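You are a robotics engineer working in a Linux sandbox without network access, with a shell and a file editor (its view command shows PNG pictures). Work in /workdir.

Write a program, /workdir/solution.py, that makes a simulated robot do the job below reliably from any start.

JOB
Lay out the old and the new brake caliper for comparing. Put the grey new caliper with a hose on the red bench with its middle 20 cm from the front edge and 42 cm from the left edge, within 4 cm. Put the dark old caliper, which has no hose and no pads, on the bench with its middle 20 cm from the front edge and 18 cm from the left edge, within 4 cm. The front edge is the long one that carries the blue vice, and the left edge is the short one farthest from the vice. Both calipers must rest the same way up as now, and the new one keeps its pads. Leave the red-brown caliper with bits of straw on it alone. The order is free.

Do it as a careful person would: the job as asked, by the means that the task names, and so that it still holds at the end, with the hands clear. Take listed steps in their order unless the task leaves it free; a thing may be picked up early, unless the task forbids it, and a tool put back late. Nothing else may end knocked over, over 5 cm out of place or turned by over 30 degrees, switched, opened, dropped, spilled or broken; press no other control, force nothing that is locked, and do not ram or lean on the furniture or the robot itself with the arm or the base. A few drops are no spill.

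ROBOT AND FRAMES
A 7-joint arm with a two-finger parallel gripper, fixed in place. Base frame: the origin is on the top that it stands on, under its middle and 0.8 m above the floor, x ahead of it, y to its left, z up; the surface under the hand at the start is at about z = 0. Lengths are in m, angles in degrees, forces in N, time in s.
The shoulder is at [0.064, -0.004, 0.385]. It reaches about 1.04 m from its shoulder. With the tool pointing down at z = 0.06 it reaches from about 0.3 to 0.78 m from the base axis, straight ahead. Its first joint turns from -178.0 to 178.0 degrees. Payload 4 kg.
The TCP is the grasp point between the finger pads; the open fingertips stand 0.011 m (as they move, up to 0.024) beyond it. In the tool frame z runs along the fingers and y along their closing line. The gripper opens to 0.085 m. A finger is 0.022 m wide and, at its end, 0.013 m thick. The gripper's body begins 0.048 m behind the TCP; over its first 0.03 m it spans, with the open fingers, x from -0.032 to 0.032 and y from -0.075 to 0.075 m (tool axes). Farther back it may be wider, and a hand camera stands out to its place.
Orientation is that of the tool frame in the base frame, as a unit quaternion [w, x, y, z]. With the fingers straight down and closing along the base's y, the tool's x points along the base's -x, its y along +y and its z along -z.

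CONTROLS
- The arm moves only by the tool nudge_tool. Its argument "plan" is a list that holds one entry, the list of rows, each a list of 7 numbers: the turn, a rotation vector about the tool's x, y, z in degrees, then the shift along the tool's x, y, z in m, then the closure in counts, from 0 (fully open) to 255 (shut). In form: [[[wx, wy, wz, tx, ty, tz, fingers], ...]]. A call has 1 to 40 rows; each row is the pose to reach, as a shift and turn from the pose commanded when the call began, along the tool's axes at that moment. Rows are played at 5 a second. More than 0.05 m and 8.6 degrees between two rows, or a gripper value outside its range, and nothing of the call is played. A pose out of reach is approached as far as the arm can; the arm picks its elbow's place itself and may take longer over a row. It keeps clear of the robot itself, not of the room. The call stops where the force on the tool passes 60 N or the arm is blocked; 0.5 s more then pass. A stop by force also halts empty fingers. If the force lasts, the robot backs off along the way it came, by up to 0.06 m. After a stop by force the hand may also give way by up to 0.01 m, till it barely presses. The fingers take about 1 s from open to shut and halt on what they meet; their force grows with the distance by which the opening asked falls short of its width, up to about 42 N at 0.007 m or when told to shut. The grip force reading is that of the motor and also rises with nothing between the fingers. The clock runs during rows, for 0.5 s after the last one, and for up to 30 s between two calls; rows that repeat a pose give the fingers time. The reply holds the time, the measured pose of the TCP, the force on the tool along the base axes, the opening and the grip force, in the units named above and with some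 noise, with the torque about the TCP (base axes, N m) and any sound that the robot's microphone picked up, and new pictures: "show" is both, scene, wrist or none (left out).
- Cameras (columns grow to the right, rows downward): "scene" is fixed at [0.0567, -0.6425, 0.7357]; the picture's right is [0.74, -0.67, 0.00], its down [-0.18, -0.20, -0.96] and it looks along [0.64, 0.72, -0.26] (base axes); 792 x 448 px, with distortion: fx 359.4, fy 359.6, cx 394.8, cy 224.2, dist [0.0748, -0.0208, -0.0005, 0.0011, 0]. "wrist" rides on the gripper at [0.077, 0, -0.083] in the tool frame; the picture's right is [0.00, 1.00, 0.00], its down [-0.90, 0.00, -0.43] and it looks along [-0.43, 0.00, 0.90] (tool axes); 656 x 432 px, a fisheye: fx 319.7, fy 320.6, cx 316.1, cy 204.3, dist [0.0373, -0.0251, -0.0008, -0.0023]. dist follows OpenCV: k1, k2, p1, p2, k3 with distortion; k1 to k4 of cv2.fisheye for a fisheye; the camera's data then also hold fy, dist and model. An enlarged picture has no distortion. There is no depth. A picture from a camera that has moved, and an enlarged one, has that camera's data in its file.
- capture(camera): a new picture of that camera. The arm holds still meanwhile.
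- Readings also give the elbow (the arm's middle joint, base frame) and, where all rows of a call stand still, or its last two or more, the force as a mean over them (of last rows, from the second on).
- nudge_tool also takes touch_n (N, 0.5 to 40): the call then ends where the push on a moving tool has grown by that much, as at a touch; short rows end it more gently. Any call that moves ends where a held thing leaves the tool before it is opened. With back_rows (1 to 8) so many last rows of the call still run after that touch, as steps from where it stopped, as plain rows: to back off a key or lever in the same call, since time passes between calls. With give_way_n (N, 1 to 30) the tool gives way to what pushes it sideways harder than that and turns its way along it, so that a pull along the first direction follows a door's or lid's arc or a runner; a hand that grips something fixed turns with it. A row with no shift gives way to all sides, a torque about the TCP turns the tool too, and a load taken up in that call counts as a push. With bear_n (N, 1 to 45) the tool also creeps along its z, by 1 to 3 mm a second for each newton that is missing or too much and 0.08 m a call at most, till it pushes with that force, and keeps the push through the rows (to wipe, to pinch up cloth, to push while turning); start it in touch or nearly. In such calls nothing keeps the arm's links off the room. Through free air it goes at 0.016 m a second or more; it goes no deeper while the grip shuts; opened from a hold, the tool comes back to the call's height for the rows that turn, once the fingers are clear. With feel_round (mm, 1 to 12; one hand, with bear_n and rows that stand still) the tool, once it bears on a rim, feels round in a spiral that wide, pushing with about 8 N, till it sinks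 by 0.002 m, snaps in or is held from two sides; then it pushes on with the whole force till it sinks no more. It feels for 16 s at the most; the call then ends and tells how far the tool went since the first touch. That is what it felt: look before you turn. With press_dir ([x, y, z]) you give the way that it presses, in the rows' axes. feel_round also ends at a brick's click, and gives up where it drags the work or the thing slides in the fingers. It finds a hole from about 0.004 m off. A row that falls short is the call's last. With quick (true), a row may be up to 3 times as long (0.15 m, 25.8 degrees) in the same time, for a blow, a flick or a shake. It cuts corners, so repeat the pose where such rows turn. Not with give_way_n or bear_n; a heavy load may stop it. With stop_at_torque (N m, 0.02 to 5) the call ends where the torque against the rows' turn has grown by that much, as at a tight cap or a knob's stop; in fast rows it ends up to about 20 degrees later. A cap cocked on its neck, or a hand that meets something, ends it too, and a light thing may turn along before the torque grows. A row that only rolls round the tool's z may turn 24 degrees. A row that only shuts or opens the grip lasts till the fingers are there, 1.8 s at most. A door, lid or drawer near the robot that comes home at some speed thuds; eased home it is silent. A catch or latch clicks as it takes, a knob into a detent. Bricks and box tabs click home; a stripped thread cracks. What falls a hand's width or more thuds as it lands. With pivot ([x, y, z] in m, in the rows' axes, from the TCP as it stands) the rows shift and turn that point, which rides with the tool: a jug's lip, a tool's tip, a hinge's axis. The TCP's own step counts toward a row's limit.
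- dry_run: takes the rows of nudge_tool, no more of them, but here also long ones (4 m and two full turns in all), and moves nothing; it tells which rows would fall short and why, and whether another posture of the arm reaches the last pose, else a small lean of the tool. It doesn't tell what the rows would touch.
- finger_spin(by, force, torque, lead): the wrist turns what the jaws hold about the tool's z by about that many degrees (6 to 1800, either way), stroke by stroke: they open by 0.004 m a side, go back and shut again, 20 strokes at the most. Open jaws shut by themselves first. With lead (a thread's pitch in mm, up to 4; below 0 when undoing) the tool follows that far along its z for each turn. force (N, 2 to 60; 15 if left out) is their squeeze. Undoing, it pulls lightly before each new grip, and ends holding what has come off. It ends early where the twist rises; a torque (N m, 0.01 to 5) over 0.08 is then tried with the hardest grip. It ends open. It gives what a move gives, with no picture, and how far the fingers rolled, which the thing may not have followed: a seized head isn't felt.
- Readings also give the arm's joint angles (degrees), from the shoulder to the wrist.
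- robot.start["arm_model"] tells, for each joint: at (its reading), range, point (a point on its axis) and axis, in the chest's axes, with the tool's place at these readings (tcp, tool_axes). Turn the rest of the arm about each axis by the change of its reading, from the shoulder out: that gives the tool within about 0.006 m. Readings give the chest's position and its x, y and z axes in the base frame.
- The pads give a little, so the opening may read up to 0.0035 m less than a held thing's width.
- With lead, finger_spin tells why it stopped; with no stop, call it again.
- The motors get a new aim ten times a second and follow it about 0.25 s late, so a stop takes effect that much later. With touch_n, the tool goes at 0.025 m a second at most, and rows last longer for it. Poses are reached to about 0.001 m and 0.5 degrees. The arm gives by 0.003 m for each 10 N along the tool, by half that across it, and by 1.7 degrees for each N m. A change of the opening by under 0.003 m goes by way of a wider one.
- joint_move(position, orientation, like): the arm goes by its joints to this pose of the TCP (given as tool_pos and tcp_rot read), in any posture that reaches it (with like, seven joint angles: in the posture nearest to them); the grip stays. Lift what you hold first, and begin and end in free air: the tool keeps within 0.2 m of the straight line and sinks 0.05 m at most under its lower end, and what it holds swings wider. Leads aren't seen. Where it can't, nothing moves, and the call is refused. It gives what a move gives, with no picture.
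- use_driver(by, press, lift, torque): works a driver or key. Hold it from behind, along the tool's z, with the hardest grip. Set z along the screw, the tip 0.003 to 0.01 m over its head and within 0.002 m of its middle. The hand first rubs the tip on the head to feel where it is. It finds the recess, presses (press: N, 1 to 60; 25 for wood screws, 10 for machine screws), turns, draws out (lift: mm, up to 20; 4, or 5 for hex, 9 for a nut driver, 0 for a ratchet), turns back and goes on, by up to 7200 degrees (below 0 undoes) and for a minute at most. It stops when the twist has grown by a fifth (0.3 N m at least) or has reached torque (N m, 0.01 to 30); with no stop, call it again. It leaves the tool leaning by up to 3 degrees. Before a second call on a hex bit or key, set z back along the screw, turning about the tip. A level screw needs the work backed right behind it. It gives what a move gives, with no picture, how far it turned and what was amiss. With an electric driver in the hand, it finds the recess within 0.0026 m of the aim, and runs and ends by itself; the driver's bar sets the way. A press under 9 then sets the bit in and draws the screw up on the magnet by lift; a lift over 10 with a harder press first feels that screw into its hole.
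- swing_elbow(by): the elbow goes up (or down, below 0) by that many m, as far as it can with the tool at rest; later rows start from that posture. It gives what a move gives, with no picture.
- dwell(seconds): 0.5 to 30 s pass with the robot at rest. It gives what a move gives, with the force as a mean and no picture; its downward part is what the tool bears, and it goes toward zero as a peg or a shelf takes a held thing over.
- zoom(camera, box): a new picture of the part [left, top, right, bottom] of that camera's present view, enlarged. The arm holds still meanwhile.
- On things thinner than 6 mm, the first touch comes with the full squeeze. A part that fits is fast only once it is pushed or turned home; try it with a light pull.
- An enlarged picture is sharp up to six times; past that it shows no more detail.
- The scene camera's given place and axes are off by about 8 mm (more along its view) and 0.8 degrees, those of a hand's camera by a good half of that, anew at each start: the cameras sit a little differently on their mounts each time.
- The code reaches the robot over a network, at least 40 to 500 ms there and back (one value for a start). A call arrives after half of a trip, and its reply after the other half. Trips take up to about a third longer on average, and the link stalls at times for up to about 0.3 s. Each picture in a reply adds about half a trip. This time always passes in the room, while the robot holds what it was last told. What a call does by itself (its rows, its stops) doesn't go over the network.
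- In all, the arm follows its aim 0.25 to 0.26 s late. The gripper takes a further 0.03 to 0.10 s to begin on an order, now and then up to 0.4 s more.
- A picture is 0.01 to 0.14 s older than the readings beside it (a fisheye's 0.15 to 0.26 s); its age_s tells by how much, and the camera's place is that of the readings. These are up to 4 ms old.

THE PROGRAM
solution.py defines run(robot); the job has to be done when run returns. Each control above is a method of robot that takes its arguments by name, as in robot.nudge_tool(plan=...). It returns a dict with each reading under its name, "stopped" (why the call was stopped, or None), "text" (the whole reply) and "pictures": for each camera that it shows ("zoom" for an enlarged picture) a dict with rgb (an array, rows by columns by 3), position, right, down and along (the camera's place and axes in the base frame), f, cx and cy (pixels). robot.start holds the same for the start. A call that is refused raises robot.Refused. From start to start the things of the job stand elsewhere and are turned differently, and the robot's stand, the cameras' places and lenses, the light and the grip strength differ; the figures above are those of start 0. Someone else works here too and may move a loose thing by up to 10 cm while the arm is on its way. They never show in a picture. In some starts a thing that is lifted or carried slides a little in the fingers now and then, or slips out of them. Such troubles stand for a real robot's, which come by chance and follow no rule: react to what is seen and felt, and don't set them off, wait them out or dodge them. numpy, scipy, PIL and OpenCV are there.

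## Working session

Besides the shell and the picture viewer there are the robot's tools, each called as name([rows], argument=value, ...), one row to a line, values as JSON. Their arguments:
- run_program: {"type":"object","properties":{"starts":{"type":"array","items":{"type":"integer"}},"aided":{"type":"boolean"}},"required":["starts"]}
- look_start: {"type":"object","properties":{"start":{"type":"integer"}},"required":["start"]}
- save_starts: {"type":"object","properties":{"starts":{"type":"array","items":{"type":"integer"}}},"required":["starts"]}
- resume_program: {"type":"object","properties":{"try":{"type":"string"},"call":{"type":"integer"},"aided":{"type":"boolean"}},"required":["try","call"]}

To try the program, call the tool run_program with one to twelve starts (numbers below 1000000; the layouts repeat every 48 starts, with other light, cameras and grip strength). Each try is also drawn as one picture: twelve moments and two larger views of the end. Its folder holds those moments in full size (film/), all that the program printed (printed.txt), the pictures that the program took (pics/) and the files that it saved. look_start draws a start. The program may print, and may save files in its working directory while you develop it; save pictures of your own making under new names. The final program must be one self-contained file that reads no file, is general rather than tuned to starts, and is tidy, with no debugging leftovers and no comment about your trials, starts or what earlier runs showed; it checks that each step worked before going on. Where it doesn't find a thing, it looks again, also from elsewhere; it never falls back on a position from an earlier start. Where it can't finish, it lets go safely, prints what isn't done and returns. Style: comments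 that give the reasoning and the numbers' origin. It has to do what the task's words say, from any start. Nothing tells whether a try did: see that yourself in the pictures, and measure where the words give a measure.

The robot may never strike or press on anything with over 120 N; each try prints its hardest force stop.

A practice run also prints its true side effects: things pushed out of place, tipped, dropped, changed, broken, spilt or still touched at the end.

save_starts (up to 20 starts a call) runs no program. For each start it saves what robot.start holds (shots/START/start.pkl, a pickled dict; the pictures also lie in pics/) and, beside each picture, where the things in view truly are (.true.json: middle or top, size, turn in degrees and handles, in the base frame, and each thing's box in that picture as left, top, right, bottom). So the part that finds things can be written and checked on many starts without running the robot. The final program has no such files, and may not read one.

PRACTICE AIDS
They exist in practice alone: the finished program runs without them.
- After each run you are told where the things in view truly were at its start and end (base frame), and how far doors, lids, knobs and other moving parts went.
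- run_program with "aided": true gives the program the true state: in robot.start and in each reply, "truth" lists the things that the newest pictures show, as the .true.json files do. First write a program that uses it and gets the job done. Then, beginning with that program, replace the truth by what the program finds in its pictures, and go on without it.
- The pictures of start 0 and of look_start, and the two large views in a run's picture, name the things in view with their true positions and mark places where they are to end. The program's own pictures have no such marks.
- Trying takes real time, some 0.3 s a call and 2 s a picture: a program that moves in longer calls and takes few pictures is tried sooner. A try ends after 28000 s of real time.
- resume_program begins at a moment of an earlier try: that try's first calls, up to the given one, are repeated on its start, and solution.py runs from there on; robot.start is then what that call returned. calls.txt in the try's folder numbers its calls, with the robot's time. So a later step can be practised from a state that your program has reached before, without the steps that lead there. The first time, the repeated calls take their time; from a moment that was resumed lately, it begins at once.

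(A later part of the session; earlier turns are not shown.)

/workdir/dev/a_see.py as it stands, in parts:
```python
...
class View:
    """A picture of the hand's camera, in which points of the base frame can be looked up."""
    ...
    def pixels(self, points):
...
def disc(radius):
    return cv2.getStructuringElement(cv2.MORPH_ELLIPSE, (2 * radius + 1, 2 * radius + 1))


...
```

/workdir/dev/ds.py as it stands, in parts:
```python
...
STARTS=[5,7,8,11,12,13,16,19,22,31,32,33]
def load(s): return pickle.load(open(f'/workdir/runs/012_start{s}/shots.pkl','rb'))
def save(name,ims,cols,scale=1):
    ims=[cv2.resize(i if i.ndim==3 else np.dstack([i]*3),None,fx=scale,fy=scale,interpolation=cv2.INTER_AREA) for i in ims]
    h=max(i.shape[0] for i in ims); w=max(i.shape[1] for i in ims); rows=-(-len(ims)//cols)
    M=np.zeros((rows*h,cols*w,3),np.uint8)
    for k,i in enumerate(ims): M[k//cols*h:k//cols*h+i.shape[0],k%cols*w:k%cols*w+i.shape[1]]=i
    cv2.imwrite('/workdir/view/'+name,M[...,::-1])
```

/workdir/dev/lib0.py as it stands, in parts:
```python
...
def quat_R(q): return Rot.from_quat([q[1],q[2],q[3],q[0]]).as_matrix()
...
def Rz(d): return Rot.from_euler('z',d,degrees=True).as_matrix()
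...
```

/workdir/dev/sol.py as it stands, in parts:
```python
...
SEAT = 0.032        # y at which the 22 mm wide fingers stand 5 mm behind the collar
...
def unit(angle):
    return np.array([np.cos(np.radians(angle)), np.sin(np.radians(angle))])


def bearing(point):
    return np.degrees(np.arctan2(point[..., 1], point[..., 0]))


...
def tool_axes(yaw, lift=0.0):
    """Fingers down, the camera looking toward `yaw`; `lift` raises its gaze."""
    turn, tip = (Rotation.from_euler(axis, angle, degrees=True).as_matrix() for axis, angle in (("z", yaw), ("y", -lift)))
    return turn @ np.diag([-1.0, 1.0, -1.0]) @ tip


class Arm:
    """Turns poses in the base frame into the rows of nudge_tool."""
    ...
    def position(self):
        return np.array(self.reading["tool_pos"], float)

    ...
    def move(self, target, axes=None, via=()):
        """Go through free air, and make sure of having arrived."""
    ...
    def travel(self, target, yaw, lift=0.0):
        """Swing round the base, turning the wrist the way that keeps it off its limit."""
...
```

```bash
cd /workdir && cat dev/plot.py dev/t11.py dev/ds.py dev/t7.py; ls runs | tail -30; ls runs/013_start5; cat runs/013_start5/printed.txt | head -60
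```

```text
import sys,time; sys.path.insert(0,'/workdir/dev')
from ds import *
import sol
from sol import *
def frame(K):
    t=K[0]['truth']['grey-brown brake caliper']; rot=round((t['yaw']+110.4)/45)*45
    return rot,np.array([*t['centre'][:2],0])-Rz(rot)@[.4545,.534,0]
def draw(K,k,replan=False):
    rot,o=frame(K); views=[View(*v,k['mount']) for v in k['views']]; made=[]
    real=sol.Clearance
    class C(real):
        def __init__(s,*a): real.__init__(s,*a); made.append(s)
    sol.Clearance=C
    try: route,side=sol.plan_route(views,k['kind'],k['start'],k['goal'])
    finally: sol.Clearance=real
    if not replan: route,side=k['route'],k['side']
    res=.0012; X,Y=np.meshgrid(np.arange(-.12,.75,res),np.arange(.78,.15,-res)); P=np.stack([X,Y,X*0],-1)@Rz(rot).T+o
    px=lambda p:np.int32((((p-o)@Rz(rot))[...,:2]-[-.12,.78])*[1,-1]/res)
    ims=[]
    for c,pts in zip(made,([BODY],[KNUCKLES,CAMERA[side],HOSE])):
        d=c.at(P); im=np.uint8(np.dstack([np.where(d<0,60,np.clip(170+d*3000,0,255))]*3))
        for i,p in enumerate(route):
            if i%8==0 or i==len(route)-1:
                for q,col in zip(pts,((255,0,0),(0,160,0),(0,0,255))):
                    for a in px(place(p,q)): cv2.circle(im,tuple(map(int,a)),2,col,-1)
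        ims.append(im)
    L=np.c_[((np.c_[route[:,:2],route[:,0]*0]-o)@Rz(rot))[:,:2],wrap(route[:,2]-rot)]
    return ims,L,side
if __name__=='__main__':
    K=pickle.load(open(sys.argv[1]+'/keep.pkl','rb')); ims,L,side=draw(K,K[int(sys.argv[2])],len(sys.argv)>3)
    print(side,np.round(L[::8],3).tolist()); save('a.png',ims,2,1)
import sys,time; sys.path.insert(0,'dev')
from ds import *
from sol import *
K=pickle.load(open('runs/013_start0/keep.pkl','rb'))[0]
K5=pickle.load(open('runs/013_start5/keep.pkl','rb'))[0]
ims=[]
for K in (K,K5):
    V=View(*K['views'][4],np.zeros(6)); ims+=[V.lens['rgb'],np.uint8(255*(V.blueness>.35))]
    W=[View(*v,np.zeros(6)) for v in K['views'][:5]]; b=Bench(W); print(b.edges,b.outward[0],b.long_sides,b.find_vice(V),b.debug)
save('a.png',ims,2,1)
import pickle,glob,sys,numpy as np,cv2
sys.path.insert(0,'/workdir/dev')
from lib0 import *
STARTS=[5,7,8,11,12,13,16,19,22,31,32,33]
def load(s): return pickle.load(open(f'/workdir/runs/012_start{s}/shots.pkl','rb'))
def save(name,ims,cols,scale=1):
    ims=[cv2.resize(i if i.ndim==3 else np.dstack([i]*3),None,fx=scale,fy=scale,interpolation=cv2.INTER_AREA) for i in ims]
    h=max(i.shape[0] for i in ims); w=max(i.shape[1] for i in ims); rows=-(-len(ims)//cols)
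    M=np.zeros((rows*h,cols*w,3),np.uint8)
    for k,i in enumerate(ims): M[k//cols*h:k//cols*h+i.shape[0],k%cols*w:k%cols*w+i.shape[1]]=i
    cv2.imwrite('/workdir/view/'+name,M[...,::-1])
import sys,time; sys.path.insert(0,'dev')
from ds import *
from a_see import *
NAMES={'new':'grey-brown brake caliper','old':'old dirty brake caliper'}
M=pickle.load(open('dev/mounts.pkl','rb'))
mk=lambda x,m=np.zeros(6):View(x['cam'],quat_R(x['tool'][1]),m)
for s in STARTS:
    D=load(s); loc=lambda p:np.round((Rz(-D['rot'])@(np.r_[p,0]-D['o']))[:2],3)
    W=[mk(x) for x in D['shots'] if x['tag']=='survey']
    t0=time.time(); b0=Bench(W); t1=time.time()-t0
    F=[mk(x) for x in D['shots'] if x['tag']=='far'][0]
    v=Bench(W+[F]).find_vice(F) ; b=Bench(W+[F]); b.find_vice(F)
    W2=[mk(x,M[s]) for x in D['shots'] if x['tag'] in('survey','far','corner')]
    b2=Bench(W2); g=b2.goals((D['o']+Rz(D['rot'])@[-.1,-.9,0])[:2])
    size=lambda b:np.round([b.edges[b.short_sides].sum(),b.edges[b.long_sides].sum()],2)
    print(s,'%.1fs'%t1,size(b0),size(b2),'ang %.1f'%((bearing(b2.outward[0])-D['rot']+45)%90-45),'vice',None if v is None else loc(v),b.debug,loc(g['old']),loc(g['new']),end=' ')
    for x in D['shots']:
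        if x['kind']=='zoom' and s!=19:
            V=mk(x,M[s]); k='old' if 'old' in x['tag'] else 'new'; t=x['truth'][NAMES[k]]; p=np.array([*t['centre'][:2],t['yaw']])
            print(k,'%.2f %.2f'%(np.median(V.sample(place(p,HOUSING_TOP),V.redness)[0])-np.median(V.sample(place(p,LINING_TOPS),V.redness)[0]),PLATE_TIPS.match([V],p[None],.003)[0]),end=' ')
    p,sc=SHAPES['new'].fit([V],np.array([*(D['o']+Rz(D['rot'])@[.535,.68,0])[:2],D['rot']-101]),(.008,.004,.002))
    print('red %.2f s%.2f %s'%(np.median(V.sample(place(p,HOUSING_TOP),V.redness)[0])-np.median(V.sample(place(p,LINING_TOPS),V.redness)[0]),sc,identify([V],p)))
002_start1
004_start2
005_start2
006_start2
007_start6
007_start9
008_start2
009_start3
010_start2
011_start0
011_start1
011_start2
011_start4
012_start11
012_start12
012_start13
012_start16
012_start19
012_start22
012_start31
012_start32
012_start33
012_start5
012_start7
012_start8
013_start0
013_start5
014_start5
015_start33
015_start5
calls.txt
film
film.png
keep.pkl
pics
printed.txt
solution.py
t 38.7 rot 0 views 7 goals [[0.051, 0.57], [0.05, 0.33]] mount [2.0, 5.0, 4.0]
t 58.1 old located err [0.0, 2.0, 0]
  route side 90 n 21 turn [0.0, -0.0, -1.0, -2.0, -2.0] 4s
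   hold z 0.0653 w 0.0616 F [-3.0, -3.0, 17.0] j3,7 -14.7 -13.3
  MOVED t 84.3 old dirty brak [-74.0, -1.0, 0.0] -1.0 0
  MOVED t 85.5 old dirty brak [-9.0, 4.0, 0.0] 0.0 0
  MOVED t 87.0 old dirty brak [-8.0, 1.0, 0.0] 0.0 0
   slid z 0.068 w 0.0596 F [9.0, -1.0, 16.0] j3,7 -9.9 -31.3
t 125.6 new located err [-1.0, 1.0, -1]
  route side 90 n 62 turn [0.0, 13.0, 18.0, 17.0, 17.0] 5s
   hold z 0.0657 w 0.0612 F [-3.0, -7.0, 16.0] j3,7 -22.8 97.5
  MOVED t 154.8 grey-brown bra [-60.0, -25.0, 0.0] 9.0 0
  MOVED t 158.9 grey-brown bra [-75.0, -27.0, 0.0] 1.0 0
  MOVED t 162.9 grey-brown bra [-73.0, -33.0, 0.0] -1.0 0
  MOVED t 166.9 grey-brown bra [-70.0, -35.0, 0.0] 0.0 0
  MOVED t 170.9 grey-brown bra [-65.0, -49.0, 0.0] 0.0 0
   slid z 0.0683 w 0.0591 F [12.0, 10.0, 16.0] j3,7 1.0 58.6
  MOVED t 176.9 grey-brown bra [50.0, 47.0, 0.0] 3.0 0
  MOVED t 179.5 grey-brown bra [17.0, 24.0, 0.0] 20.0 0
  MOVED t 181.2 grey-brown bra [3.0, 5.0, 0.0] 3.0 0
Looking again: the hand did not get to [0.21, 0.39, 0.1]: None.
t 206.7 new located err [0.0, 1.0, 0]
  route side 90 n 23 turn [0.0, -0.0, -14.0, -25.0, -25.0] 5s
   hold z 0.0652 w 0.0617 F [0.0, -4.0, 24.0] j3,7 -18.1 92.0
Looking again: sliding the new caliper stopped: stopped in row 10: the force on the tool changed by as much as was asked; the commanded pose now lies on the row's line, as far along as the tool got.
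t 258.5 new located err [1.0, 1.0, 0]
  route side 90 n 18 turn [0.0, -2.0, -13.0, -19.0, -19.0] 5s
   hold z 0.0657 w 0.0617 F [-1.0, -6.0, 25.0] j3,7 -11.2 87.6
Looking again: sliding the new caliper stopped: stopped in row 5: the force on the tool changed by as much as was asked; the commanded pose now lies on the row's line, as far along as the tool got.
t 308.6 new located err [0.0, 2.0, 0]
  route side 90 n 17 turn [0.0, -2.0, -15.0, -19.0, -19.0] 5s
   hold z 0.0653 w 0.0616 F [2.0, -5.0, 23.0] j3,7 -8.9 91.2
Looking again: sliding the new caliper stopped: stopped in row 9: the force on the tool changed by as much as was asked; the commanded pose now lies on the row's line, as far along as the tool got.
t 358.8 new located err [0.0, 2.0, 0]
  route side 90 n 13 turn [0.0, -3.0, -9.0, -9.0, -9.0] 6s
   hold z 0.065 w 0.0615 F [-2.0, -4.0, 27.0] j3,7 -6.2 82.8
Looking again: sliding the new caliper stopped: stopped in row 9: the force on the tool changed by as much as was asked; the commanded pose now lies on the row's line, as far along as the tool got.
t 410.7 new located err [1.0, 1.0, 1]
  route side 90 n 9 turn [0.0, 1.0, 2.0, 1.0, 1.0] 5s
   hold z 0.0652 w 0.0615 F [-0.0, -6.0, 27.0] j3,7 -3.2 75.2
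  MOVED t 432.3 grey-brown bra [-1.0, -5.0, 0.0] 1.0 0
   slid z 0.0665 w 0.0609 F [2.0, 10.0, 16.0] j3,7 0.6 73.6
  MOVED t 435.9 grey-brown bra [4.0, 58.0, 0.0] 1.0 0
  MOVED t 437.8 grey-brown bra [-4.0, 37.0, 0.0] 21.0 0
  MOVED t 437.8 old dirty brak [-6.0, 21.0, 0.0] -5.0 0
Looking again: the hand did not get to [0.09, 0.41, 0.1]: None.
t 464.4 old located err [0.0, 2.0, 0]
  route side 90 n 13 turn [-0.0, -12.0, -28.0, -39.0, -39.0] 4s
   hold z 0.0657 w 0.0618 F [2.0, -6.0, 19.0] j3,7 -16.2 -41.2
  MOVED t 487.8 old dirty brak [1.0, -13.0, 0.0] 0.0 0
  MOVED t 489.7 grey-brown bra [2.0, -8.0, 0.0] 0.0 0
  MOVED t 489.7 old dirty brak [2.0, -9.0, 0.0] 0.0 0
  MOVED t 491.1 grey-brown bra [2.0, -8.0, 0.0] -1.0 0
  MOVED t 491.1 old dirty brak [2.0, -7.0, 0.0] 0.0 0
   slid z 0.0693 w 0.0595 F [-8.0, 17.0, 12.0] j3,7 -6.0 -70.5
t 521.4 new located err [-1.0, -1.0, 0]
  route side 90 n 15 turn [0.0, -0.0, -3.0, -6.0, -6.0] 5s
   hold z 0.0653 w 0.0615 F [3.0, -7.0, 24.0] j3,7 -18.7 73.5
Looking again: sliding the new caliper stopped: stopped in row 10: the force on the tool changed by as much as was asked; the commanded pose now lies on the row's line, as far along as the tool got.
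t 578.4 new located err [1.0, 2.0, 0]
```

View /workdir/start0/pics/000_scene.png

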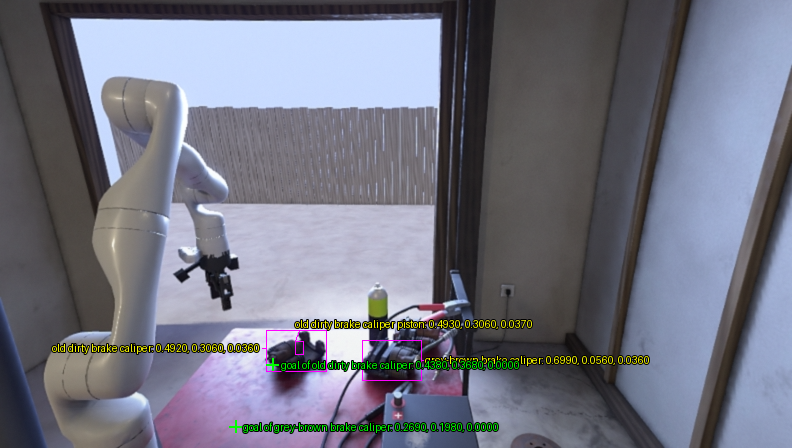

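```bash
cd /workdir && cat > dev/t12.py <<'E'
import sys,time; sys.path.insert(0,'dev')
from ds import *
from a_see import *
mk=lambda x,m=np.zeros(6):View(x['cam'],quat_R(x['tool'][1]),m)
sets=[]
for s in STARTS:
    D=load(s)
    sets.append((s,[mk(x) for x in D['shots'] if x['tag']=='survey'],[mk(x) for x in D['shots'] if x['tag']=='far'][0],D['rot'],D['o']))
for s in (0,5):
    K=pickle.load(open(f'runs/013_start{s}/keep.pkl','rb'))[0]
    t=K['truth']['grey-brown brake caliper']; rot=round((t['yaw']+110.4)/45)*45
    o=np.array([*t['centre'][:2],0])-Rz(rot)@[.4545,.534,0]
    V=[View(*v,np.zeros(6)) for v in K['views'][:5]]
    sets.append((s,V[:4],V[4],rot,o))
if __name__=='__main__':
    ims=[]
    for s,W,F,rot,o in [sets[i] for i in (0,2,4,8,10,12)]:
        im=F.lens['rgb'].copy(); cv2.putText(im,str(s),(10,30),0,1,(255,255,0),2); ims.append(im)
    save('a.png',ims,3,0.8)
E
python3 dev/t12.py
```

```text
(no output)
```

View /workdir/view/a.png

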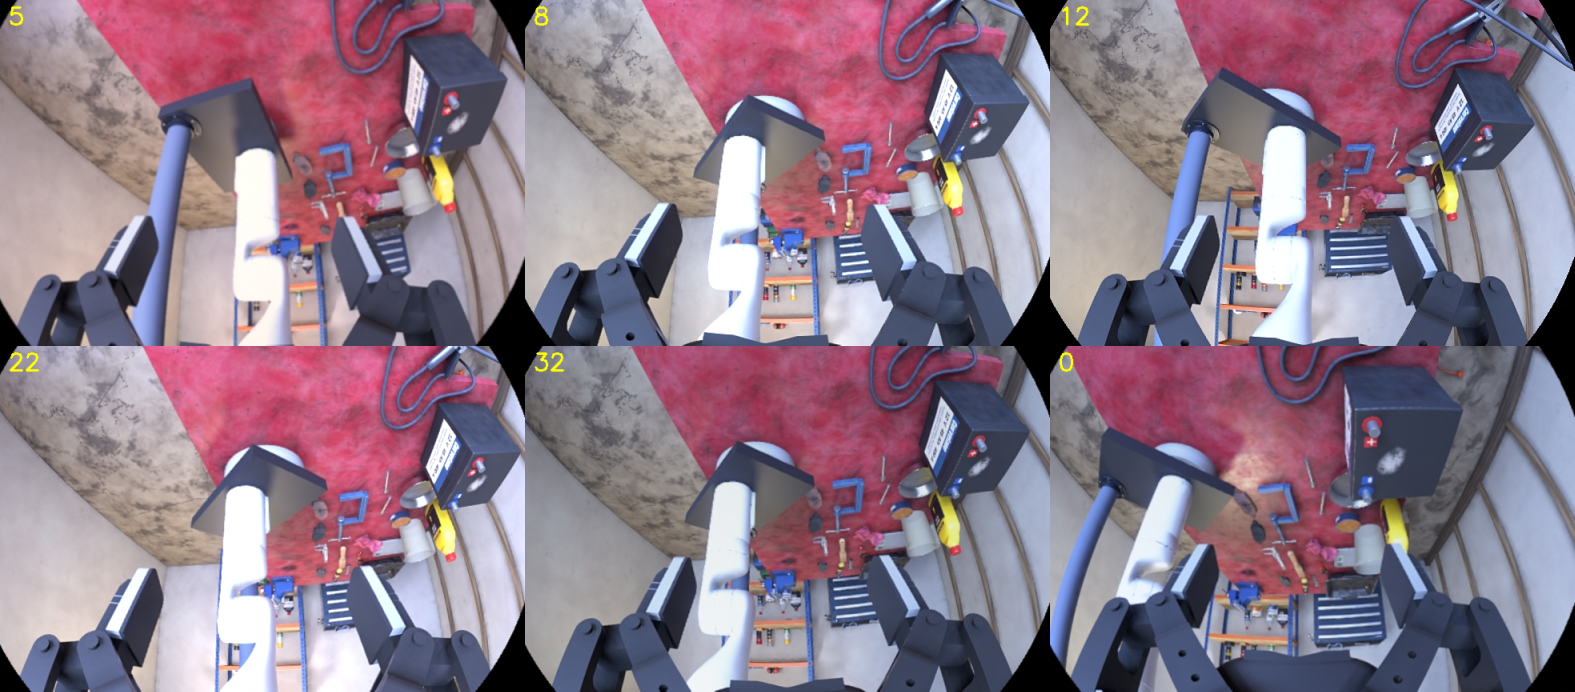

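```bash
cd /workdir && cat > dev/t13.py <<'E'
import sys; sys.path.insert(0,'dev')
from t12 import *
ims=[]
for s,W,F,rot,o in sets:
    b=F.blueness; lit=(F.light>np.log(30+60))&(F.redness<0.1)
    cast=np.median(b[lit])
    op=cv2.morphologyEx(b-cast,cv2.MORPH_OPEN,disc(4))
    n,lab,st,cen=cv2.connectedComponentsWithStats(np.uint8(op>0.25))
    out=sorted([(round(float(op[lab==i].max()),2),int(st[i,4]),np.round(cen[i]).astype(int).tolist()) for i in range(1,n)],reverse=True)[:4]
    u,v=F.pixels(o+Rz(rot)@[-.07,-.85,.08])
    print(s,'cast %.2f'%cast,'vice px',int(u),int(v),out)
E
python3 dev/t13.py
```

```text
5 cast -0.02 vice px 359 310 [(0.47, 467, [360, 307]), (0.36, 103, [343, 311]), (0.25, 791, [222, 186]), (0.25, 66, [207, 270])]
7 cast 0.05 vice px 378 306 [(0.26, 202, [564, 132]), (0.26, 66, [466, 168]), (0.26, 57, [385, 303])]
8 cast 0.03 vice px 332 302 [(0.46, 486, [333, 298]), (0.4, 123, [316, 302]), (0.27, 172, [280, 297]), (0.27, 133, [525, 159])]
11 cast 0.08 vice px 357 306 [(0.43, 575, [355, 300])]
12 cast 0.05 vice px 293 291 [(0.39, 186, [299, 288]), (0.27, 1969, [179, 213]), (0.27, 143, [498, 175])]
13 cast 0.04 vice px 376 307 [(0.28, 240, [564, 136]), (0.28, 89, [465, 170])]
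16 cast 0.05 vice px 306 295 [(0.42, 150, [312, 287]), (0.26, 88, [510, 170]), (0.26, 57, [412, 185])]
19 cast 0.06 vice px 376 307 [(0.27, 120, [563, 134]), (0.26, 73, [464, 174]), (0.25, 57, [376, 312])]
22 cast 0.01 vice px 351 303 [(0.47, 489, [353, 301]), (0.44, 136, [335, 305]), (0.29, 235, [551, 166]), (0.29, 73, [454, 186])]
31 cast 0.06 vice px 371 306 [(0.36, 216, [376, 303]), (0.26, 57, [556, 133]), (0.25, 57, [458, 170])]
32 cast 0.06 vice px 323 299 [(0.45, 506, [322, 294]), (0.41, 126, [305, 297]), (0.3, 218, [519, 144]), (0.28, 66, [417, 170])]
33 cast 0.05 vice px 248 282 [(0.43, 362, [252, 273]), (0.26, 57, [234, 275])]
0 cast 0.12 vice px 243 313 [(0.42, 599, [242, 309]), (0.25, 57, [395, 174])]
5 cast 0.02 vice px 247 317 [(0.44, 538, [246, 315])]
```

```bash
cd /workdir && cat runs/014_start5/printed.txt | cut -c1-420 | head -30; echo ----; cat runs/015_start5/printed.txt | cut -c1-420 | head -24; echo; cat runs/015_start33/printed.txt | cut -c1-300 | head -24; tail -32 runs/015_start5/solution.py
```

```text
start [0.1447, 0.3341, 0.0853] aim [0.145 0.334 0.085] F [1.8, -11.8, 30.3] T [-1.15, -0.32, 0.0] [69.7, 42.1, -10.1, 125.2, 31.3, 16.3, 91.5] yaw 19 None
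(0.075, 0.283, 0.066) every row is in reach
(0.08, 0.26, 0.066) would fall short: row 1 (row 1: the arm would meet the robot's body; short by 0.028 m and 8.0 degrees; no clear posture reaches the last pose from here; it does with the tool turned by [-30.0, 4.0, 0.0] degrees about the base axes)
(0.05, 0.25, 0.066) would fall short: row 1 (row 1: the arm would meet the robot's body; short by 0.046 m and 7.0 degrees; no clear posture reaches the last pose from here)
(0.2, 0.2, 0.066) every row is in reach
(0.28, 0, 0.066) would fall short: row 1 (row 1: joint 4 at its end (1 is at the shoulder); short by 0.191 m and 53.0 degrees; no clear posture reaches the last pose from here; it does with the tool turned by [-3.0, 15.0, 1.0] degrees about the base axes)
(0.2, -0.2, 0.066) would fall short: row 1 (row 1: joint 4 at its end (1 is at the shoulder); short by 0.427 m and 115.0 degrees; another posture of the arm reaches the last pose)
(0, -0.28, 0.066) would fall short: row 1 (row 1: joint 4 at its end (1 is at the shoulder); short by 0.534 m and 145.0 degrees; another posture of the arm reaches the last pose)
0 [0.1371, 0.3229, 0.0821] aim [0.133 0.318 0.08 ] F [12.4, -5.1, 21.1] T [-0.51, -0.51, 0.25] [74.2, 41.4, -5.2, 129.5, 32.5, 9.9, 89.1] yaw 19 None
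    time: 224.6
tool_pos: [0.1371, 0.3229, 0.0821]
tcp_rot: [0.018, -0.168, 0.986, 0.001]
ft_force: [12.4, -5.1, 21.1]
ft_torque: [-0.51, -0.51, 0.25]
width: 0.0599
gripper_force: 8.8
joint angles: [74.2,
1 [0.12, 0.3138, 0.078] aim [0.121 0.302 0.08 ] F [4.9, 5.5, 10.5] T [0.13, -0.12, -0.2] [78.7, 41.4, -1.2, 133.6, 32.3, 2.8, 86.9] yaw 19 None
    time: 226.7
tool_pos: [0.12, 0.3138, 0.078]
tcp_rot: [0.014, -0.163, 0.986, 0.019]
ft_force: [4.9, 5.5, 10.5]
ft_torque: [0.13, -0.12, -0.2]
width: 0.0594
gripper_force: 7.7
joint angles: [78.7, 41.4,
2 [0.109, 0.3008, 0.0781] aim [0.109 0.286 0.08 ] F [5.5, 9.0, 10.6] T [0.28, -0.05, -0.32] [82.6, 41.2, 2.0, 136.8, 31.7, -1.3, 85.7] yaw 19 None
    time: 228.2
tool_pos: [0.109, 0.3008, 0.0781]
tcp_rot: [0.014, -0.161, 0.987, 0.024]
----
low t 13.4 [0.0, 0.0, 0.0] [0.0, 0.0, 0.0] [68, 43, -2, 117, 4, 21, 87] None []
(0.15, 0.39) t 15.9 [-1.0, 1.0, -1.0] [-0.0, -0.2, -0.0] [74, 45, -2, 125, 8, 10, 87] None []
(0.11, 0.37) t 19.8 [-1.0, -1.0, -1.0] [-0.0, -0.0, -0.0] [79, 44, -3, 130, 21, 6, 98] None []
(0.073, 0.353) t 23.3 [-3.0, 1.0, -1.0] [0.0, -0.1, 0.2] [86, 44, -2, 134, 32, 3, 106] None []
(0.07, 0.335) t 24.8 [-3.0, -0.0, -1.0] [-0.0, -0.3, 0.3] [89, 44, 1, 138, 32, -2, 105] None []
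(0.08, 0.32) t 29.6 [-9.0, 11.0, -0.0] [0.2, 0.3, -43.2] [88, 44, 0, 138, 22, -2, 94] None ["out of reach, approached as far as the arm can: row 2 (row 2: the arm would meet the robot's body; short by 0.001 m and 4.0 degrees)"]
pre t 43.0 [0.0, 0.0, 0.0] [0.0, 0.0, 0.0] [62, 16, -9, 102, 3, 61, 88] None []
swing t 44.2 [0.0, 0.0, 0.0] [0.0, -0.0, 0.1] [62, 16, -9, 102, 3, 61, 88] None ['out of reach, approached as far as the arm can: row 1']
low t 46.6 [0.0, 0.0, 0.0] [0.0, 0.0, 0.0] [66, 43, -5, 117, 9, 21, 82] None []
(0.15, 0.39) t 49.1 [-1.0, 1.0, 1.0] [0.1, -0.1, -0.0] [73, 45, -4, 125, 13, 11, 82] None []
(0.11, 0.37) t 53.0 [-0.0, 3.0, 1.0] [-0.1, -0.0, -0.0] [78, 44, -5, 130, 27, 7, 92] None []
(0.073, 0.353) t 56.4 [-1.0, 4.0, 0.0] [0.0, -0.1, -0.0] [85, 44, -3, 133, 37, 4, 100] None []
(0.07, 0.335) t 58.0 [-1.0, 3.0, 0.0] [-0.1, -0.1, -0.0] [88, 44, 0, 137, 38, 0, 100] None []
(0.08, 0.32) t 63.1 [-7.0, 12.0, 1.0] [0.1, -0.1, -39.5] [88, 44, 1, 138, 26, -1, 87] None ["out of reach, approached as far as the arm can: row 2 (row 2: the arm would meet the robot's body; short by 0.001 m and 4.0 degrees)"]
['stopped', 'text', 'time', 'tool_pos', 'tcp_rot', 'ft_force', 'ft_torque', 'width', 'gripper_force', 'joint angles', 'elbow', "joints allow a turn about the tool's z of", 'chest position', 'chest axes', 'truth', 'pictures']

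low t 13.6 [0.0, 0.0, 0.0] [0.0, 0.0, 0.0] [25, 40, -3, 126, 9, 13, 79] None []
(0.15, 0.39) t 15.9 [1.0, -1.0, 1.0] [0.0, 0.0, 0.2] [33, 44, -1, 134, 12, 3, 79] None []
(0.11, 0.37) t 19.6 [2.0, -1.0, 1.0] [-0.1, -0.1, 0.1] [42, 43, 2, 139, 24, -2, 90] None []
(0.073, 0.353) t 22.8 [2.0, -1.0, 0.0] [-0.1, -0.1, -0.1] [52, 44, 5, 142, 33, -7, 99] None []
(0.07, 0.335) t 24.0 [2.0, -0.0, 1.0] [-0.1, -0.1, 0.0] [54, 44, 6, 145, 24, -10, 106] None []
(0.08, 0.32) t 31.1 [5.0, 5.0, 0.0] [0.2, -0.3, -11.9] [2, 93, -86, 145, -85, -90, 160] None ['out of reach, approached as far as the arm can: row 8 (row 8: joint 4 at its end (1 is at the shoulder); short by 0.003 m and 2.0 degrees)']
pre t 41.4 [0.0, 0.0, 0.0] [0.0, 0.0, 0.0] [-13, 76, -126, 110, -118, -117, 175] None ['out of reach, approached as far as the arm can: row 15 (row 15: joint 6, 7 at its end (1 is at the shoulder); short by 0.002 m and 4.0 degrees)']
swing t 42.3 [0.0, 0.0, 0.0] [-0.1, -0.1, 0.1] [-13, 76, -126, 110, -118, -117, 175] None ['out of reach, approached as far as the arm can: row 1']
Traceback (most recent call last):
  File "solution.py", line 763, in run
    arm.move(B(.2,.42,.09)); say('low')
    ~~~~~~~~^^^^^^^^^^^^^^^
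  File "solution.py", line 523, in move
    raise Trouble(f"the hand did not get to {pose[0].round(2).tolist()}: {self.reading['stopped']}")
<run_path>.Trouble: the hand did not get to [0.37, 0.16, 0.09]: None
                print(f"Looking again: {trouble}.")
                order.sort(key=lambda kind: kind == waiting[0])  # the other one may be in the way
            views = self.look_over_goals()


def run(robot):
    job = Job(robot)
    try:
        job.work()
    except (Trouble, robot.Refused) as trouble:
        print(f"Stopped: {trouble}.")
    for kind, miss in job.misses.items():
        if miss < TOLERANCE:
            print(f"The {kind} caliper lies upright {miss * 1000:.0f} mm from its place.")
        else:
            print(f"Not done: the {kind} caliper is not in its place.")
def run(robot):
    arm=Arm(robot); T={t['name']:t for t in robot.start['truth']}
    rot,o={5:(0,(0,-.05)),33:(-45,(-.071,0))}[5 if arm.position[1]>0 else 33]
    B=lambda x,y,z:np.array([*(o+x*unit(rot)+y*unit(rot+90)),z])
    def say(t):
        l=arm.reading; e=Rotation.from_matrix(arm.aim_axes.T@arm.axes).as_rotvec(degrees=True)
        print(t,'t',l['time'],np.round((arm.position-arm.aim)*1e3).tolist(),np.round(e,1).tolist(),np.round(l['joint angles']).astype(int).tolist(),l['stopped'],[x[:170] for x in l['text'].split('\n') if 'short' in x or 'row' in x])
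    arm.move([*arm.position[:2],.4])
    for swing in (0,1):
        arm.travel(B(.2,.42,.33),rot-140); arm.travel(B(.2,.42,.33),rot-20); arm.opening=.06
        if swing: say('pre'); arm.reading=robot.swing_elbow(by=.2); say('swing')
        arm.move(B(.2,.42,.09)); say('low')
        for x,y,yaw in ((.15,.39,-10),(.11,.37,20),(.073,.353,45),(.07,.335,45),(.08,.32,-20)):
            arm.play([(B(x,y,.066),tool_axes(rot+yaw))],step=.008,turn=2); say((x,y))
        arm.aim_here(); arm.move(B(.1,.4,.33))
    print(list(arm.reading))
```

```bash
cd /workdir && cat > dev/exp9.py <<'E'
def run(robot):
    arm=Arm(robot); T={t['name']:t for t in robot.start['truth']}
    t=T['grey-brown brake caliper']; rot=round((t['yaw']+110.4)/45)*45
    R=np.array([unit(rot),unit(rot+90)]).T; o=np.array(t['centre'][:2])-R@[.4545,.534]
    B=lambda x,y,z:np.array([*(o+R@[x,y]),z])
    pivot=np.array(robot.start['arm_model']['point'][0][:2]); goal=B(.05,.33,0)[:2]; out=(goal-pivot)/np.linalg.norm(goal-pivot)
    print('rot',rot,'o',o.round(3),'r %.3f'%np.linalg.norm(goal-pivot),'out %.0f'%(bearing(out)-rot),'pivot',pivot)
    arm.move([*arm.position[:2],.4])
    arm.travel(B(.2,.42,.33),rot-100); arm.travel(B(.2,.42,.33),rot+20)
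    row=lambda p,a:[*Rotation.from_matrix(arm.aim_axes.T@a).as_rotvec(degrees=True).tolist(),*(arm.aim_axes.T@(p-arm.aim)).tolist(),60]
    for off in (.01,0,-.012):
        s=''
        for yaw in range(-45,136,15):
            a=tool_axes(rot+yaw); p=np.array([*(goal+off*out+SEAT*unit(rot+yaw)),.064])
            txt=robot.dry_run(plan=[[row(B(.2,.42,.064),tool_axes(rot+20)),row(p+[*.03*out,0],a),row(p,a)]])['text']
            s+=' %d:%s'%(yaw,'ok' if 'every row is in reach' in txt else 'B' if 'body' in txt else 'J')
        print(off,s)
E
cat dev/sol.py dev/exp9.py > solution.py
```

```text
(no output)
```

run_program(starts=[5,33,12,8], aided=true)

```text
start 5: the program ran to its end; ended at 25 s after 42 calls; force stops 0; side effects: none; picture: runs/016_start5/film.png
truly, at the start (base frame, m): grey-brown brake caliper middle [0.454, 0.484, 0.036], turned -110.0 degrees; red workbench top top [0.23, -0.2, 0.0], turned -90.0 degrees; old dirty brake caliper middle [0.194, 0.542, 0.036], turned 168.0 degrees; spray button middle [0.391, 0.623, 0.214], slid to -0.0 (shut 0.0, open 0.003); old dirty brake caliper piston middle [0.194, 0.543, 0.037], slid to 0.0084 (shut 0.0, open 0.016); brake cleaner can middle [0.391, 0.623, 0.103], turned -160.0 degrees; old dirty brake caliper bleed screw middle [0.158, 0.477, 0.039], turned to 0.0 degrees (shut 0.0, open 90.0); clean new outer brake pad middle [0.392, 0.507, 0.041], turned -110.0 degrees; clean new inner brake pad middle [0.436, 0.491, 0.041], turned -110.0 degrees; red charger clamp middle [0.593, 0.452, 0.235], turned 25.0 degrees; red clamp lever middle [0.59, 0.451, 0.208], turned to 5.7 degrees (shut 0.0, open 24.0); hose fitting middle [0.522, 0.456, 0.061], turned to 0.0 degrees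 (shut 0.0, open 10.0); brake hose middle [0.531, 0.464, 0.071], turned to 0.1 degrees (shut 0.0, open 50.0); brake hose middle [0.542, 0.47, 0.08], turned to -0.0 degrees (shut 0.0, open 50.0); brake hose middle [0.555, 0.473, 0.088], turned to 0.1 degrees (shut 0.0, open 50.0); black charger clamp middle [0.447, 0.346, 0.012], turned 56.0 degrees
truly, at the end (base frame, m): grey-brown brake caliper middle [0.454, 0.484, 0.036], turned -110.0 degrees; red workbench top top [0.23, -0.2, 0.0], turned -90.0 degrees; old dirty brake caliper middle [0.194, 0.542, 0.036], turned 168.0 degrees; old dirty brake caliper bleed screw middle [0.158, 0.477, 0.039], turned to 0.0 degrees (shut 0.0, open 90.0); spray button middle [0.391, 0.623, 0.214], slid to -0.0 (shut 0.0, open 0.003); old dirty brake caliper right sleeve middle [0.141, 0.528, 0.035], slid to 0.0 (shut 0.0, open 0.058); old dirty brake caliper piston middle [0.194, 0.543, 0.037], slid to 0.0084 (shut 0.0, open 0.016); clean new outer brake pad middle [0.392, 0.507, 0.041], turned -110.0 degrees; clean new inner brake pad middle [0.436, 0.491, 0.041], turned -110.0 degrees; brake cleaner can middle [0.391, 0.623, 0.103], turned -160.0 degrees; black charger clamp middle [0.447, 0.346, 0.012], turned 56.0 degrees; red charger clamp middle [0.593, 0.452, 0.235], turned 25.0 degrees; red clamp lever middle [0.59, 0.451, 0.208], turned to 5.7 degrees (shut 0.0, open 24.0); black clamp lever middle [0.47, 0.329, 0.012], turned to -0.0 degrees (shut 0.0, open 24.0); red clamp lead middle [0.439, 0.284, -0.009]; hose fitting middle [0.522, 0.456, 0.061], turned to 0.0 degrees (shut 0.0, open 10.0)
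truly, parts that move: spray button slides from 0 (shut) to 3 (open) mm: -0 at the start, -0 to -0 on the way, -0 at the end; old dirty brake caliper piston slides from 0 (shut) to 16 (open) mm: 8.4 at the start, 8.4 to 8.4 on the way, 8.4 at the end; old dirty brake caliper bleed screw turns from 0 (shut) to 90 (open) degrees: 0 at the start, 0 to 0 on the way, 0 at the end; red clamp lever turns from 0 (shut) to 24 (open) degrees: 5.7 at the start, 5.7 to 5.7 on the way, 5.7 at the end; hose fitting turns from 0 (shut) to 10 (open) degrees: 0 at the start, 0 to 0 on the way, 0 at the end; brake hose turns from 0 (shut) to 50 (open) degrees: 0.1 at the start, 0.1 to 0.1 on the way, 0.1 at the end; brake hose turns from 0 (shut) to 50 (open) degrees: -0 at the start, -0 to -0 on the way, -0 at the end; brake hose turns from 0 (shut) to 50 (open) degrees: 0.1 at the start, 0.1 to 0.1 on the way, 0.1 at the end
rot 0 o [-0.001 -0.05 ] r 0.280 out 92 pivot [0.06 0.  ]
0.01  -45:B -30:B -15:B 0:B 15:ok 30:ok 45:ok 60:ok 75:ok 90:ok 105:ok 120:ok 135:ok
0  -45:B -30:B -15:B 0:B 15:B 30:ok 45:ok 60:ok 75:ok 90:ok 105:ok 120:ok 135:ok
-0.012  -45:B -30:B -15:B 0:B 15:B 30:B 45:ok 60:ok 75:ok 90:ok 105:ok 120:ok 135:ok

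start 33: the program ran to its end; ended at 17 s after 43 calls; force stops 0; side effects: none; picture: runs/016_start33/film.png
truly, at the start (base frame, m): grey-brown brake caliper middle [0.628, 0.056, 0.036], turned -155.0 degrees; old dirty brake caliper middle [0.482, 0.24, 0.036], turned 51.0 degrees; red charger clamp middle [0.704, -0.064, 0.235], turned -20.0 degrees; red clamp lever middle [0.701, -0.063, 0.208], turned to 5.7 degrees (shut 0.0, open 24.0); brake hose middle [0.703, -0.03, 0.095], turned to -0.0 degrees (shut 0.0, open 50.0); brake hose middle [0.692, -0.022, 0.088], turned to 0.1 degrees (shut 0.0, open 50.0); brake hose middle [0.716, -0.036, 0.1], turned to 0.1 degrees (shut 0.0, open 50.0); brake hose middle [0.68, -0.015, 0.08], turned to -0.0 degrees (shut 0.0, open 50.0); brake hose middle [0.668, -0.012, 0.071], turned to 0.1 degrees (shut 0.0, open 50.0); car battery middle [0.403, -0.283, 0.096], turned -135.0 degrees; hose fitting middle [0.656, -0.011, 0.061], turned to 0.0 degrees (shut 0.0, open 10.0); black clamp lever middle [0.529, -0.064, 0.012], turned to -0.0 degrees (shut 0.0, open 24.0); brake hose middle [0.764, -0.041, 0.109], turned to -0.0 degrees (shut 0.0, open 50.0); black charger clamp middle [0.526, -0.036, 0.012], turned 11.0 degrees; red clamp lead middle [0.476, -0.074, -0.009]; clean new inner brake pad middle [0.62, 0.074, 0.041], turned -155.0 degrees
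truly, at the end (base frame, m): grey-brown brake caliper middle [0.628, 0.056, 0.036], turned -155.0 degrees; red workbench top top [-0.014, -0.269, 0.0], turned -135.0 degrees; old dirty brake caliper middle [0.482, 0.24, 0.036], turned 51.0 degrees; old dirty brake caliper left sleeve middle [0.431, 0.217, 0.035], slid to 0.0 (shut 0.0, open 0.058); old dirty brake caliper piston middle [0.482, 0.239, 0.037], slid to 0.0084 (shut 0.0, open 0.016); old dirty brake caliper bleed screw middle [0.44, 0.302, 0.039], turned to 0.0 degrees (shut 0.0, open 90.0); spray button middle [0.682, 0.199, 0.214], slid to -0.0 (shut 0.0, open 0.003); old dirty brake caliper right sleeve middle [0.493, 0.293, 0.035], slid to 0.0 (shut 0.0, open 0.058); clean new outer brake pad middle [0.6, 0.117, 0.041], turned -155.0 degrees; clean new inner brake pad middle [0.62, 0.074, 0.041], turned -155.0 degrees; brake cleaner can middle [0.682, 0.199, 0.103], turned 155.0 degrees; black charger clamp middle [0.526, -0.036, 0.012], turned 11.0 degrees; red charger clamp middle [0.704, -0.064, 0.235], turned -20.0 degrees; red clamp lever middle [0.701, -0.063, 0.208], turned to 5.7 degrees (shut 0.0, open 24.0); black clamp lever middle [0.529, -0.064, 0.012], turned to -0.0 degrees (shut 0.0, open 24.0); red clamp lead middle [0.476, -0.074, -0.009]
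truly, parts that move: red clamp lever turns from 0 (shut) to 24 (open) degrees: 5.7 at the start, 5.7 to 5.7 on the way, 5.7 at the end; brake hose turns from 0 (shut) to 50 (open) degrees: -0 at the start, -0 to -0 on the way, -0 at the end; brake hose turns from 0 (shut) to 50 (open) degrees: 0.1 at the start, 0.1 to 0.1 on the way, 0.1 at the end; brake hose turns from 0 (shut) to 50 (open) degrees: 0.1 at the start, 0.1 to 0.1 on the way, 0.1 at the end; brake hose turns from 0 (shut) to 50 (open) degrees: -0 at the start, -0 to -0 on the way, -0 at the end; brake hose turns from 0 (shut) to 50 (open) degrees: 0.1 at the start, 0.1 to 0.1 on the way, 0.1 at the end; hose fitting turns from 0 (shut) to 10 (open) degrees: 0 at the start, 0 to 0 on the way, 0 at the end; black clamp lever turns from 0 (shut) to 24 (open) degrees: -0 at the start, -0 to -0 on the way, -0 at the end
rot -45 o [-0.071 -0.   ] r 0.241 out 100 pivot [0.06 0.  ]
0.01  -45:J -30:ok -15:ok 0:ok 15:ok 30:ok 45:ok 60:ok 75:ok 90:ok 105:ok 120:ok 135:ok
0  -45:J -30:J -15:J 0:ok 15:ok 30:ok 45:ok 60:ok 75:ok 90:ok 105:ok 120:ok 135:ok
-0.012  -45:J -30:J -15:J 0:J 15:ok 30:ok 45:ok 60:ok 75:ok 90:ok 105:ok 120:ok 135:ok

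start 12: the program ran to its end; ended at 18 s after 43 calls; force stops 0; side effects: none; picture: runs/016_start12/film.png
truly, at the start (base frame, m): grey-brown brake caliper middle [0.663, 0.021, 0.036], turned -155.0 degrees; red workbench top top [0.021, -0.304, 0.0], turned -135.0 degrees; old dirty brake caliper middle [0.51, 0.267, 0.036], turned -138.0 degrees; old dirty brake caliper piston middle [0.51, 0.268, 0.037], slid to 0.0084 (shut 0.0, open 0.016); spray button middle [0.717, 0.164, 0.214], slid to -0.0 (shut 0.0, open 0.003); old dirty brake caliper bleed screw middle [0.541, 0.199, 0.039], turned to 0.0 degrees (shut 0.0, open 90.0); brake cleaner can middle [0.717, 0.164, 0.103], turned 155.0 degrees; clean new outer brake pad middle [0.636, 0.082, 0.041], turned -155.0 degrees; clean new inner brake pad middle [0.655, 0.038, 0.041], turned -155.0 degrees; grey-brown brake caliper right sleeve middle [0.629, -0.022, 0.035], slid to 0.0 (shut 0.0, open 0.058); hose fitting middle [0.691, -0.046, 0.061], turned to 0.0 degrees (shut 0.0, open 10.0); grassy new outer brake pad middle [0.786, 0.123, 0.041], turned -146.0 degrees; black charger clamp middle [0.561, -0.071, 0.012], turned 11.0 degrees; brake hose middle [0.703, -0.047, 0.071], turned to 0.1 degrees (shut 0.0, open 50.0); red charger clamp middle [0.74, -0.099, 0.235], turned -20.0 degrees; brake hose middle [0.715, -0.05, 0.08], turned to -0.0 degrees (shut 0.0, open 50.0)
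truly, at the end (base frame, m): grey-brown brake caliper middle [0.663, 0.021, 0.036], turned -155.0 degrees; red workbench top top [0.021, -0.304, 0.0], turned -135.0 degrees; old dirty brake caliper middle [0.51, 0.267, 0.036], turned -138.0 degrees; old dirty brake caliper bleed screw middle [0.541, 0.199, 0.039], turned to 0.0 degrees (shut 0.0, open 90.0); spray button middle [0.717, 0.164, 0.214], slid to -0.0 (shut 0.0, open 0.003); old dirty brake caliper piston middle [0.51, 0.268, 0.037], slid to 0.0084 (shut 0.0, open 0.016); clean new outer brake pad middle [0.636, 0.082, 0.041], turned -155.0 degrees; clean new inner brake pad middle [0.655, 0.038, 0.041], turned -155.0 degrees; brake cleaner can middle [0.717, 0.164, 0.103], turned 155.0 degrees; grey-brown brake caliper right sleeve middle [0.629, -0.022, 0.035], slid to 0.0 (shut 0.0, open 0.058); black charger clamp middle [0.561, -0.071, 0.012], turned 11.0 degrees; red charger clamp middle [0.74, -0.099, 0.235], turned -20.0 degrees; red clamp lever middle [0.736, -0.098, 0.208], turned to 5.7 degrees (shut 0.0, open 24.0); black clamp lever middle [0.565, -0.1, 0.012], turned to -0.0 degrees (shut 0.0, open 24.0); red clamp lead middle [0.511, -0.11, -0.009]; hose fitting middle [0.691, -0.046, 0.061], turned to 0.0 degrees (shut 0.0, open 10.0)
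truly, parts that move: old dirty brake caliper piston slides from 0 (shut) to 16 (open) mm: 8.4 at the start, 8.4 to 8.4 on the way, 8.4 at the end; spray button slides from 0 (shut) to 3 (open) mm: -0 at the start, -0 to -0 on the way, -0 at the end; old dirty brake caliper bleed screw turns from 0 (shut) to 90 (open) degrees: 0 at the start, 0 to 0 on the way, 0 at the end; grey-brown brake caliper right sleeve slides from 0 (shut) to 58 (open) mm: 0 at the start, 0 to 0 on the way, 0 at the end; hose fitting turns from 0 (shut) to 10 (open) degrees: 0 at the start, 0 to 0 on the way, 0 at the end; brake hose turns from 0 (shut) to 50 (open) degrees: 0.1 at the start, 0.1 to 0.1 on the way, 0.1 at the end; brake hose turns from 0 (shut) to 50 (open) degrees: -0 at the start, -0 to -0 on the way, -0 at the end; red clamp lever turns from 0 (shut) to 24 (open) degrees: 5.7 at the start, 5.7 to 5.7 on the way, 5.7 at the end
rot -45 o [-0.036 -0.035] r 0.237 out 88 pivot [0.06 0.  ]
0.01  -45:J -30:ok -15:ok 0:ok 15:ok 30:ok 45:ok 60:ok 75:ok 90:ok 105:ok 120:ok 135:ok
0  -45:J -30:J -15:ok 0:ok 15:ok 30:ok 45:ok 60:ok 75:ok 90:ok 105:ok 120:ok 135:ok
-0.012  -45:J -30:J -15:J 0:J 15:ok 30:ok 45:ok 60:ok 75:ok 90:ok 105:ok 120:ok 135:ok

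start 8: the program ran to its end; ended at 21 s after 42 calls; force stops 0; side effects: none; picture: runs/016_start8/film.png
truly, at the start (base frame, m): grey-brown brake caliper middle [0.021, -0.663, 0.036], turned 115.0 degrees; red workbench top top [-0.304, -0.021, 0.0], turned 135.0 degrees; old dirty brake caliper middle [0.265, -0.514, 0.036], turned -174.0 degrees; red charger clamp middle [-0.1, -0.739, 0.235], turned -110.0 degrees; red clamp lever middle [-0.099, -0.736, 0.208], turned to 5.7 degrees (shut 0.0, open 24.0); black charger clamp middle [-0.071, -0.561, 0.012], turned -79.0 degrees; spray button middle [0.164, -0.717, 0.214], slid to -0.0 (shut 0.0, open 0.003); black clamp lever middle [-0.1, -0.565, 0.012], turned to -0.0 degrees (shut 0.0, open 24.0); hose fitting middle [-0.046, -0.691, 0.061], turned to 0.0 degrees (shut 0.0, open 10.0); brake hose middle [-0.047, -0.703, 0.071], turned to 0.1 degrees (shut 0.0, open 50.0); clean new inner brake pad middle [0.038, -0.655, 0.041], turned 115.0 degrees; brake hose middle [-0.051, -0.715, 0.08], turned to -0.0 degrees (shut 0.0, open 50.0); clean new outer brake pad middle [0.081, -0.636, 0.041], turned 115.0 degrees; brake hose middle [-0.057, -0.727, 0.088], turned to 0.1 degrees (shut 0.0, open 50.0); brake hose middle [-0.065, -0.739, 0.095], turned to -0.0 degrees (shut 0.0, open 50.0); red clamp lead middle [-0.11, -0.511, -0.009]
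truly, at the end (base frame, m): grey-brown brake caliper middle [0.021, -0.663, 0.036], turned 115.0 degrees; red workbench top top [-0.304, -0.021, 0.0], turned 135.0 degrees; old dirty brake caliper middle [0.265, -0.514, 0.036], turned -174.0 degrees; spray button middle [0.164, -0.717, 0.214], slid to -0.0 (shut 0.0, open 0.003); old dirty brake caliper right sleeve middle [0.219, -0.543, 0.035], slid to 0.0 (shut 0.0, open 0.058); old dirty brake caliper piston middle [0.265, -0.513, 0.037], slid to 0.0084 (shut 0.0, open 0.016); old dirty brake caliper bleed screw middle [0.25, -0.587, 0.039], turned to 0.0 degrees (shut 0.0, open 90.0); clean new outer brake pad middle [0.081, -0.636, 0.041], turned 115.0 degrees; old dirty brake caliper left sleeve middle [0.316, -0.534, 0.035], slid to 0.0 (shut 0.0, open 0.058); clean new inner brake pad middle [0.038, -0.655, 0.041], turned 115.0 degrees; brake cleaner can middle [0.164, -0.717, 0.103], turned 65.0 degrees; black charger clamp middle [-0.071, -0.561, 0.012], turned -79.0 degrees; red charger clamp middle [-0.1, -0.739, 0.235], turned -110.0 degrees; red clamp lever middle [-0.099, -0.736, 0.208], turned to 5.7 degrees (shut 0.0, open 24.0); black clamp lever middle [-0.1, -0.565, 0.012], turned to -0.0 degrees (shut 0.0, open 24.0); red clamp lead middle [-0.11, -0.511, -0.009]
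truly, parts that move: red clamp lever turns from 0 (shut) to 24 (open) degrees: 5.7 at the start, 5.7 to 5.7 on the way, 5.7 at the end; spray button slides from 0 (shut) to 3 (open) mm: -0 at the start, -0 to -0 on the way, -0 at the end; black clamp lever turns from 0 (shut) to 24 (open) degrees: -0 at the start, -0 to -0 on the way, -0 at the end; hose fitting turns from 0 (shut) to 10 (open) degrees: 0 at the start, 0 to 0 on the way, 0 at the end; brake hose turns from 0 (shut) to 50 (open) degrees: 0.1 at the start, 0.1 to 0.1 on the way, 0.1 at the end; brake hose turns from 0 (shut) to 50 (open) degrees: -0 at the start, -0 to -0 on the way, -0 at the end; brake hose turns from 0 (shut) to 50 (open) degrees: 0.1 at the start, 0.1 to 0.1 on the way, 0.1 at the end; brake hose turns from 0 (shut) to 50 (open) degrees: -0 at the start, -0 to -0 on the way, -0 at the end
rot 225 o [-0.035  0.036] r 0.254 out -291 pivot [0.06 0.  ]
0.01  -45:ok -30:ok -15:ok 0:ok 15:ok 30:ok 45:ok 60:ok 75:ok 90:ok 105:ok 120:ok 135:ok
0  -45:ok -30:ok -15:ok 0:ok 15:ok 30:ok 45:ok 60:ok 75:ok 90:ok 105:ok 120:ok 135:ok
-0.012  -45:J -30:ok -15:ok 0:ok 15:ok 30:ok 45:ok 60:ok 75:ok 90:ok 105:ok 120:ok 135:ok
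```

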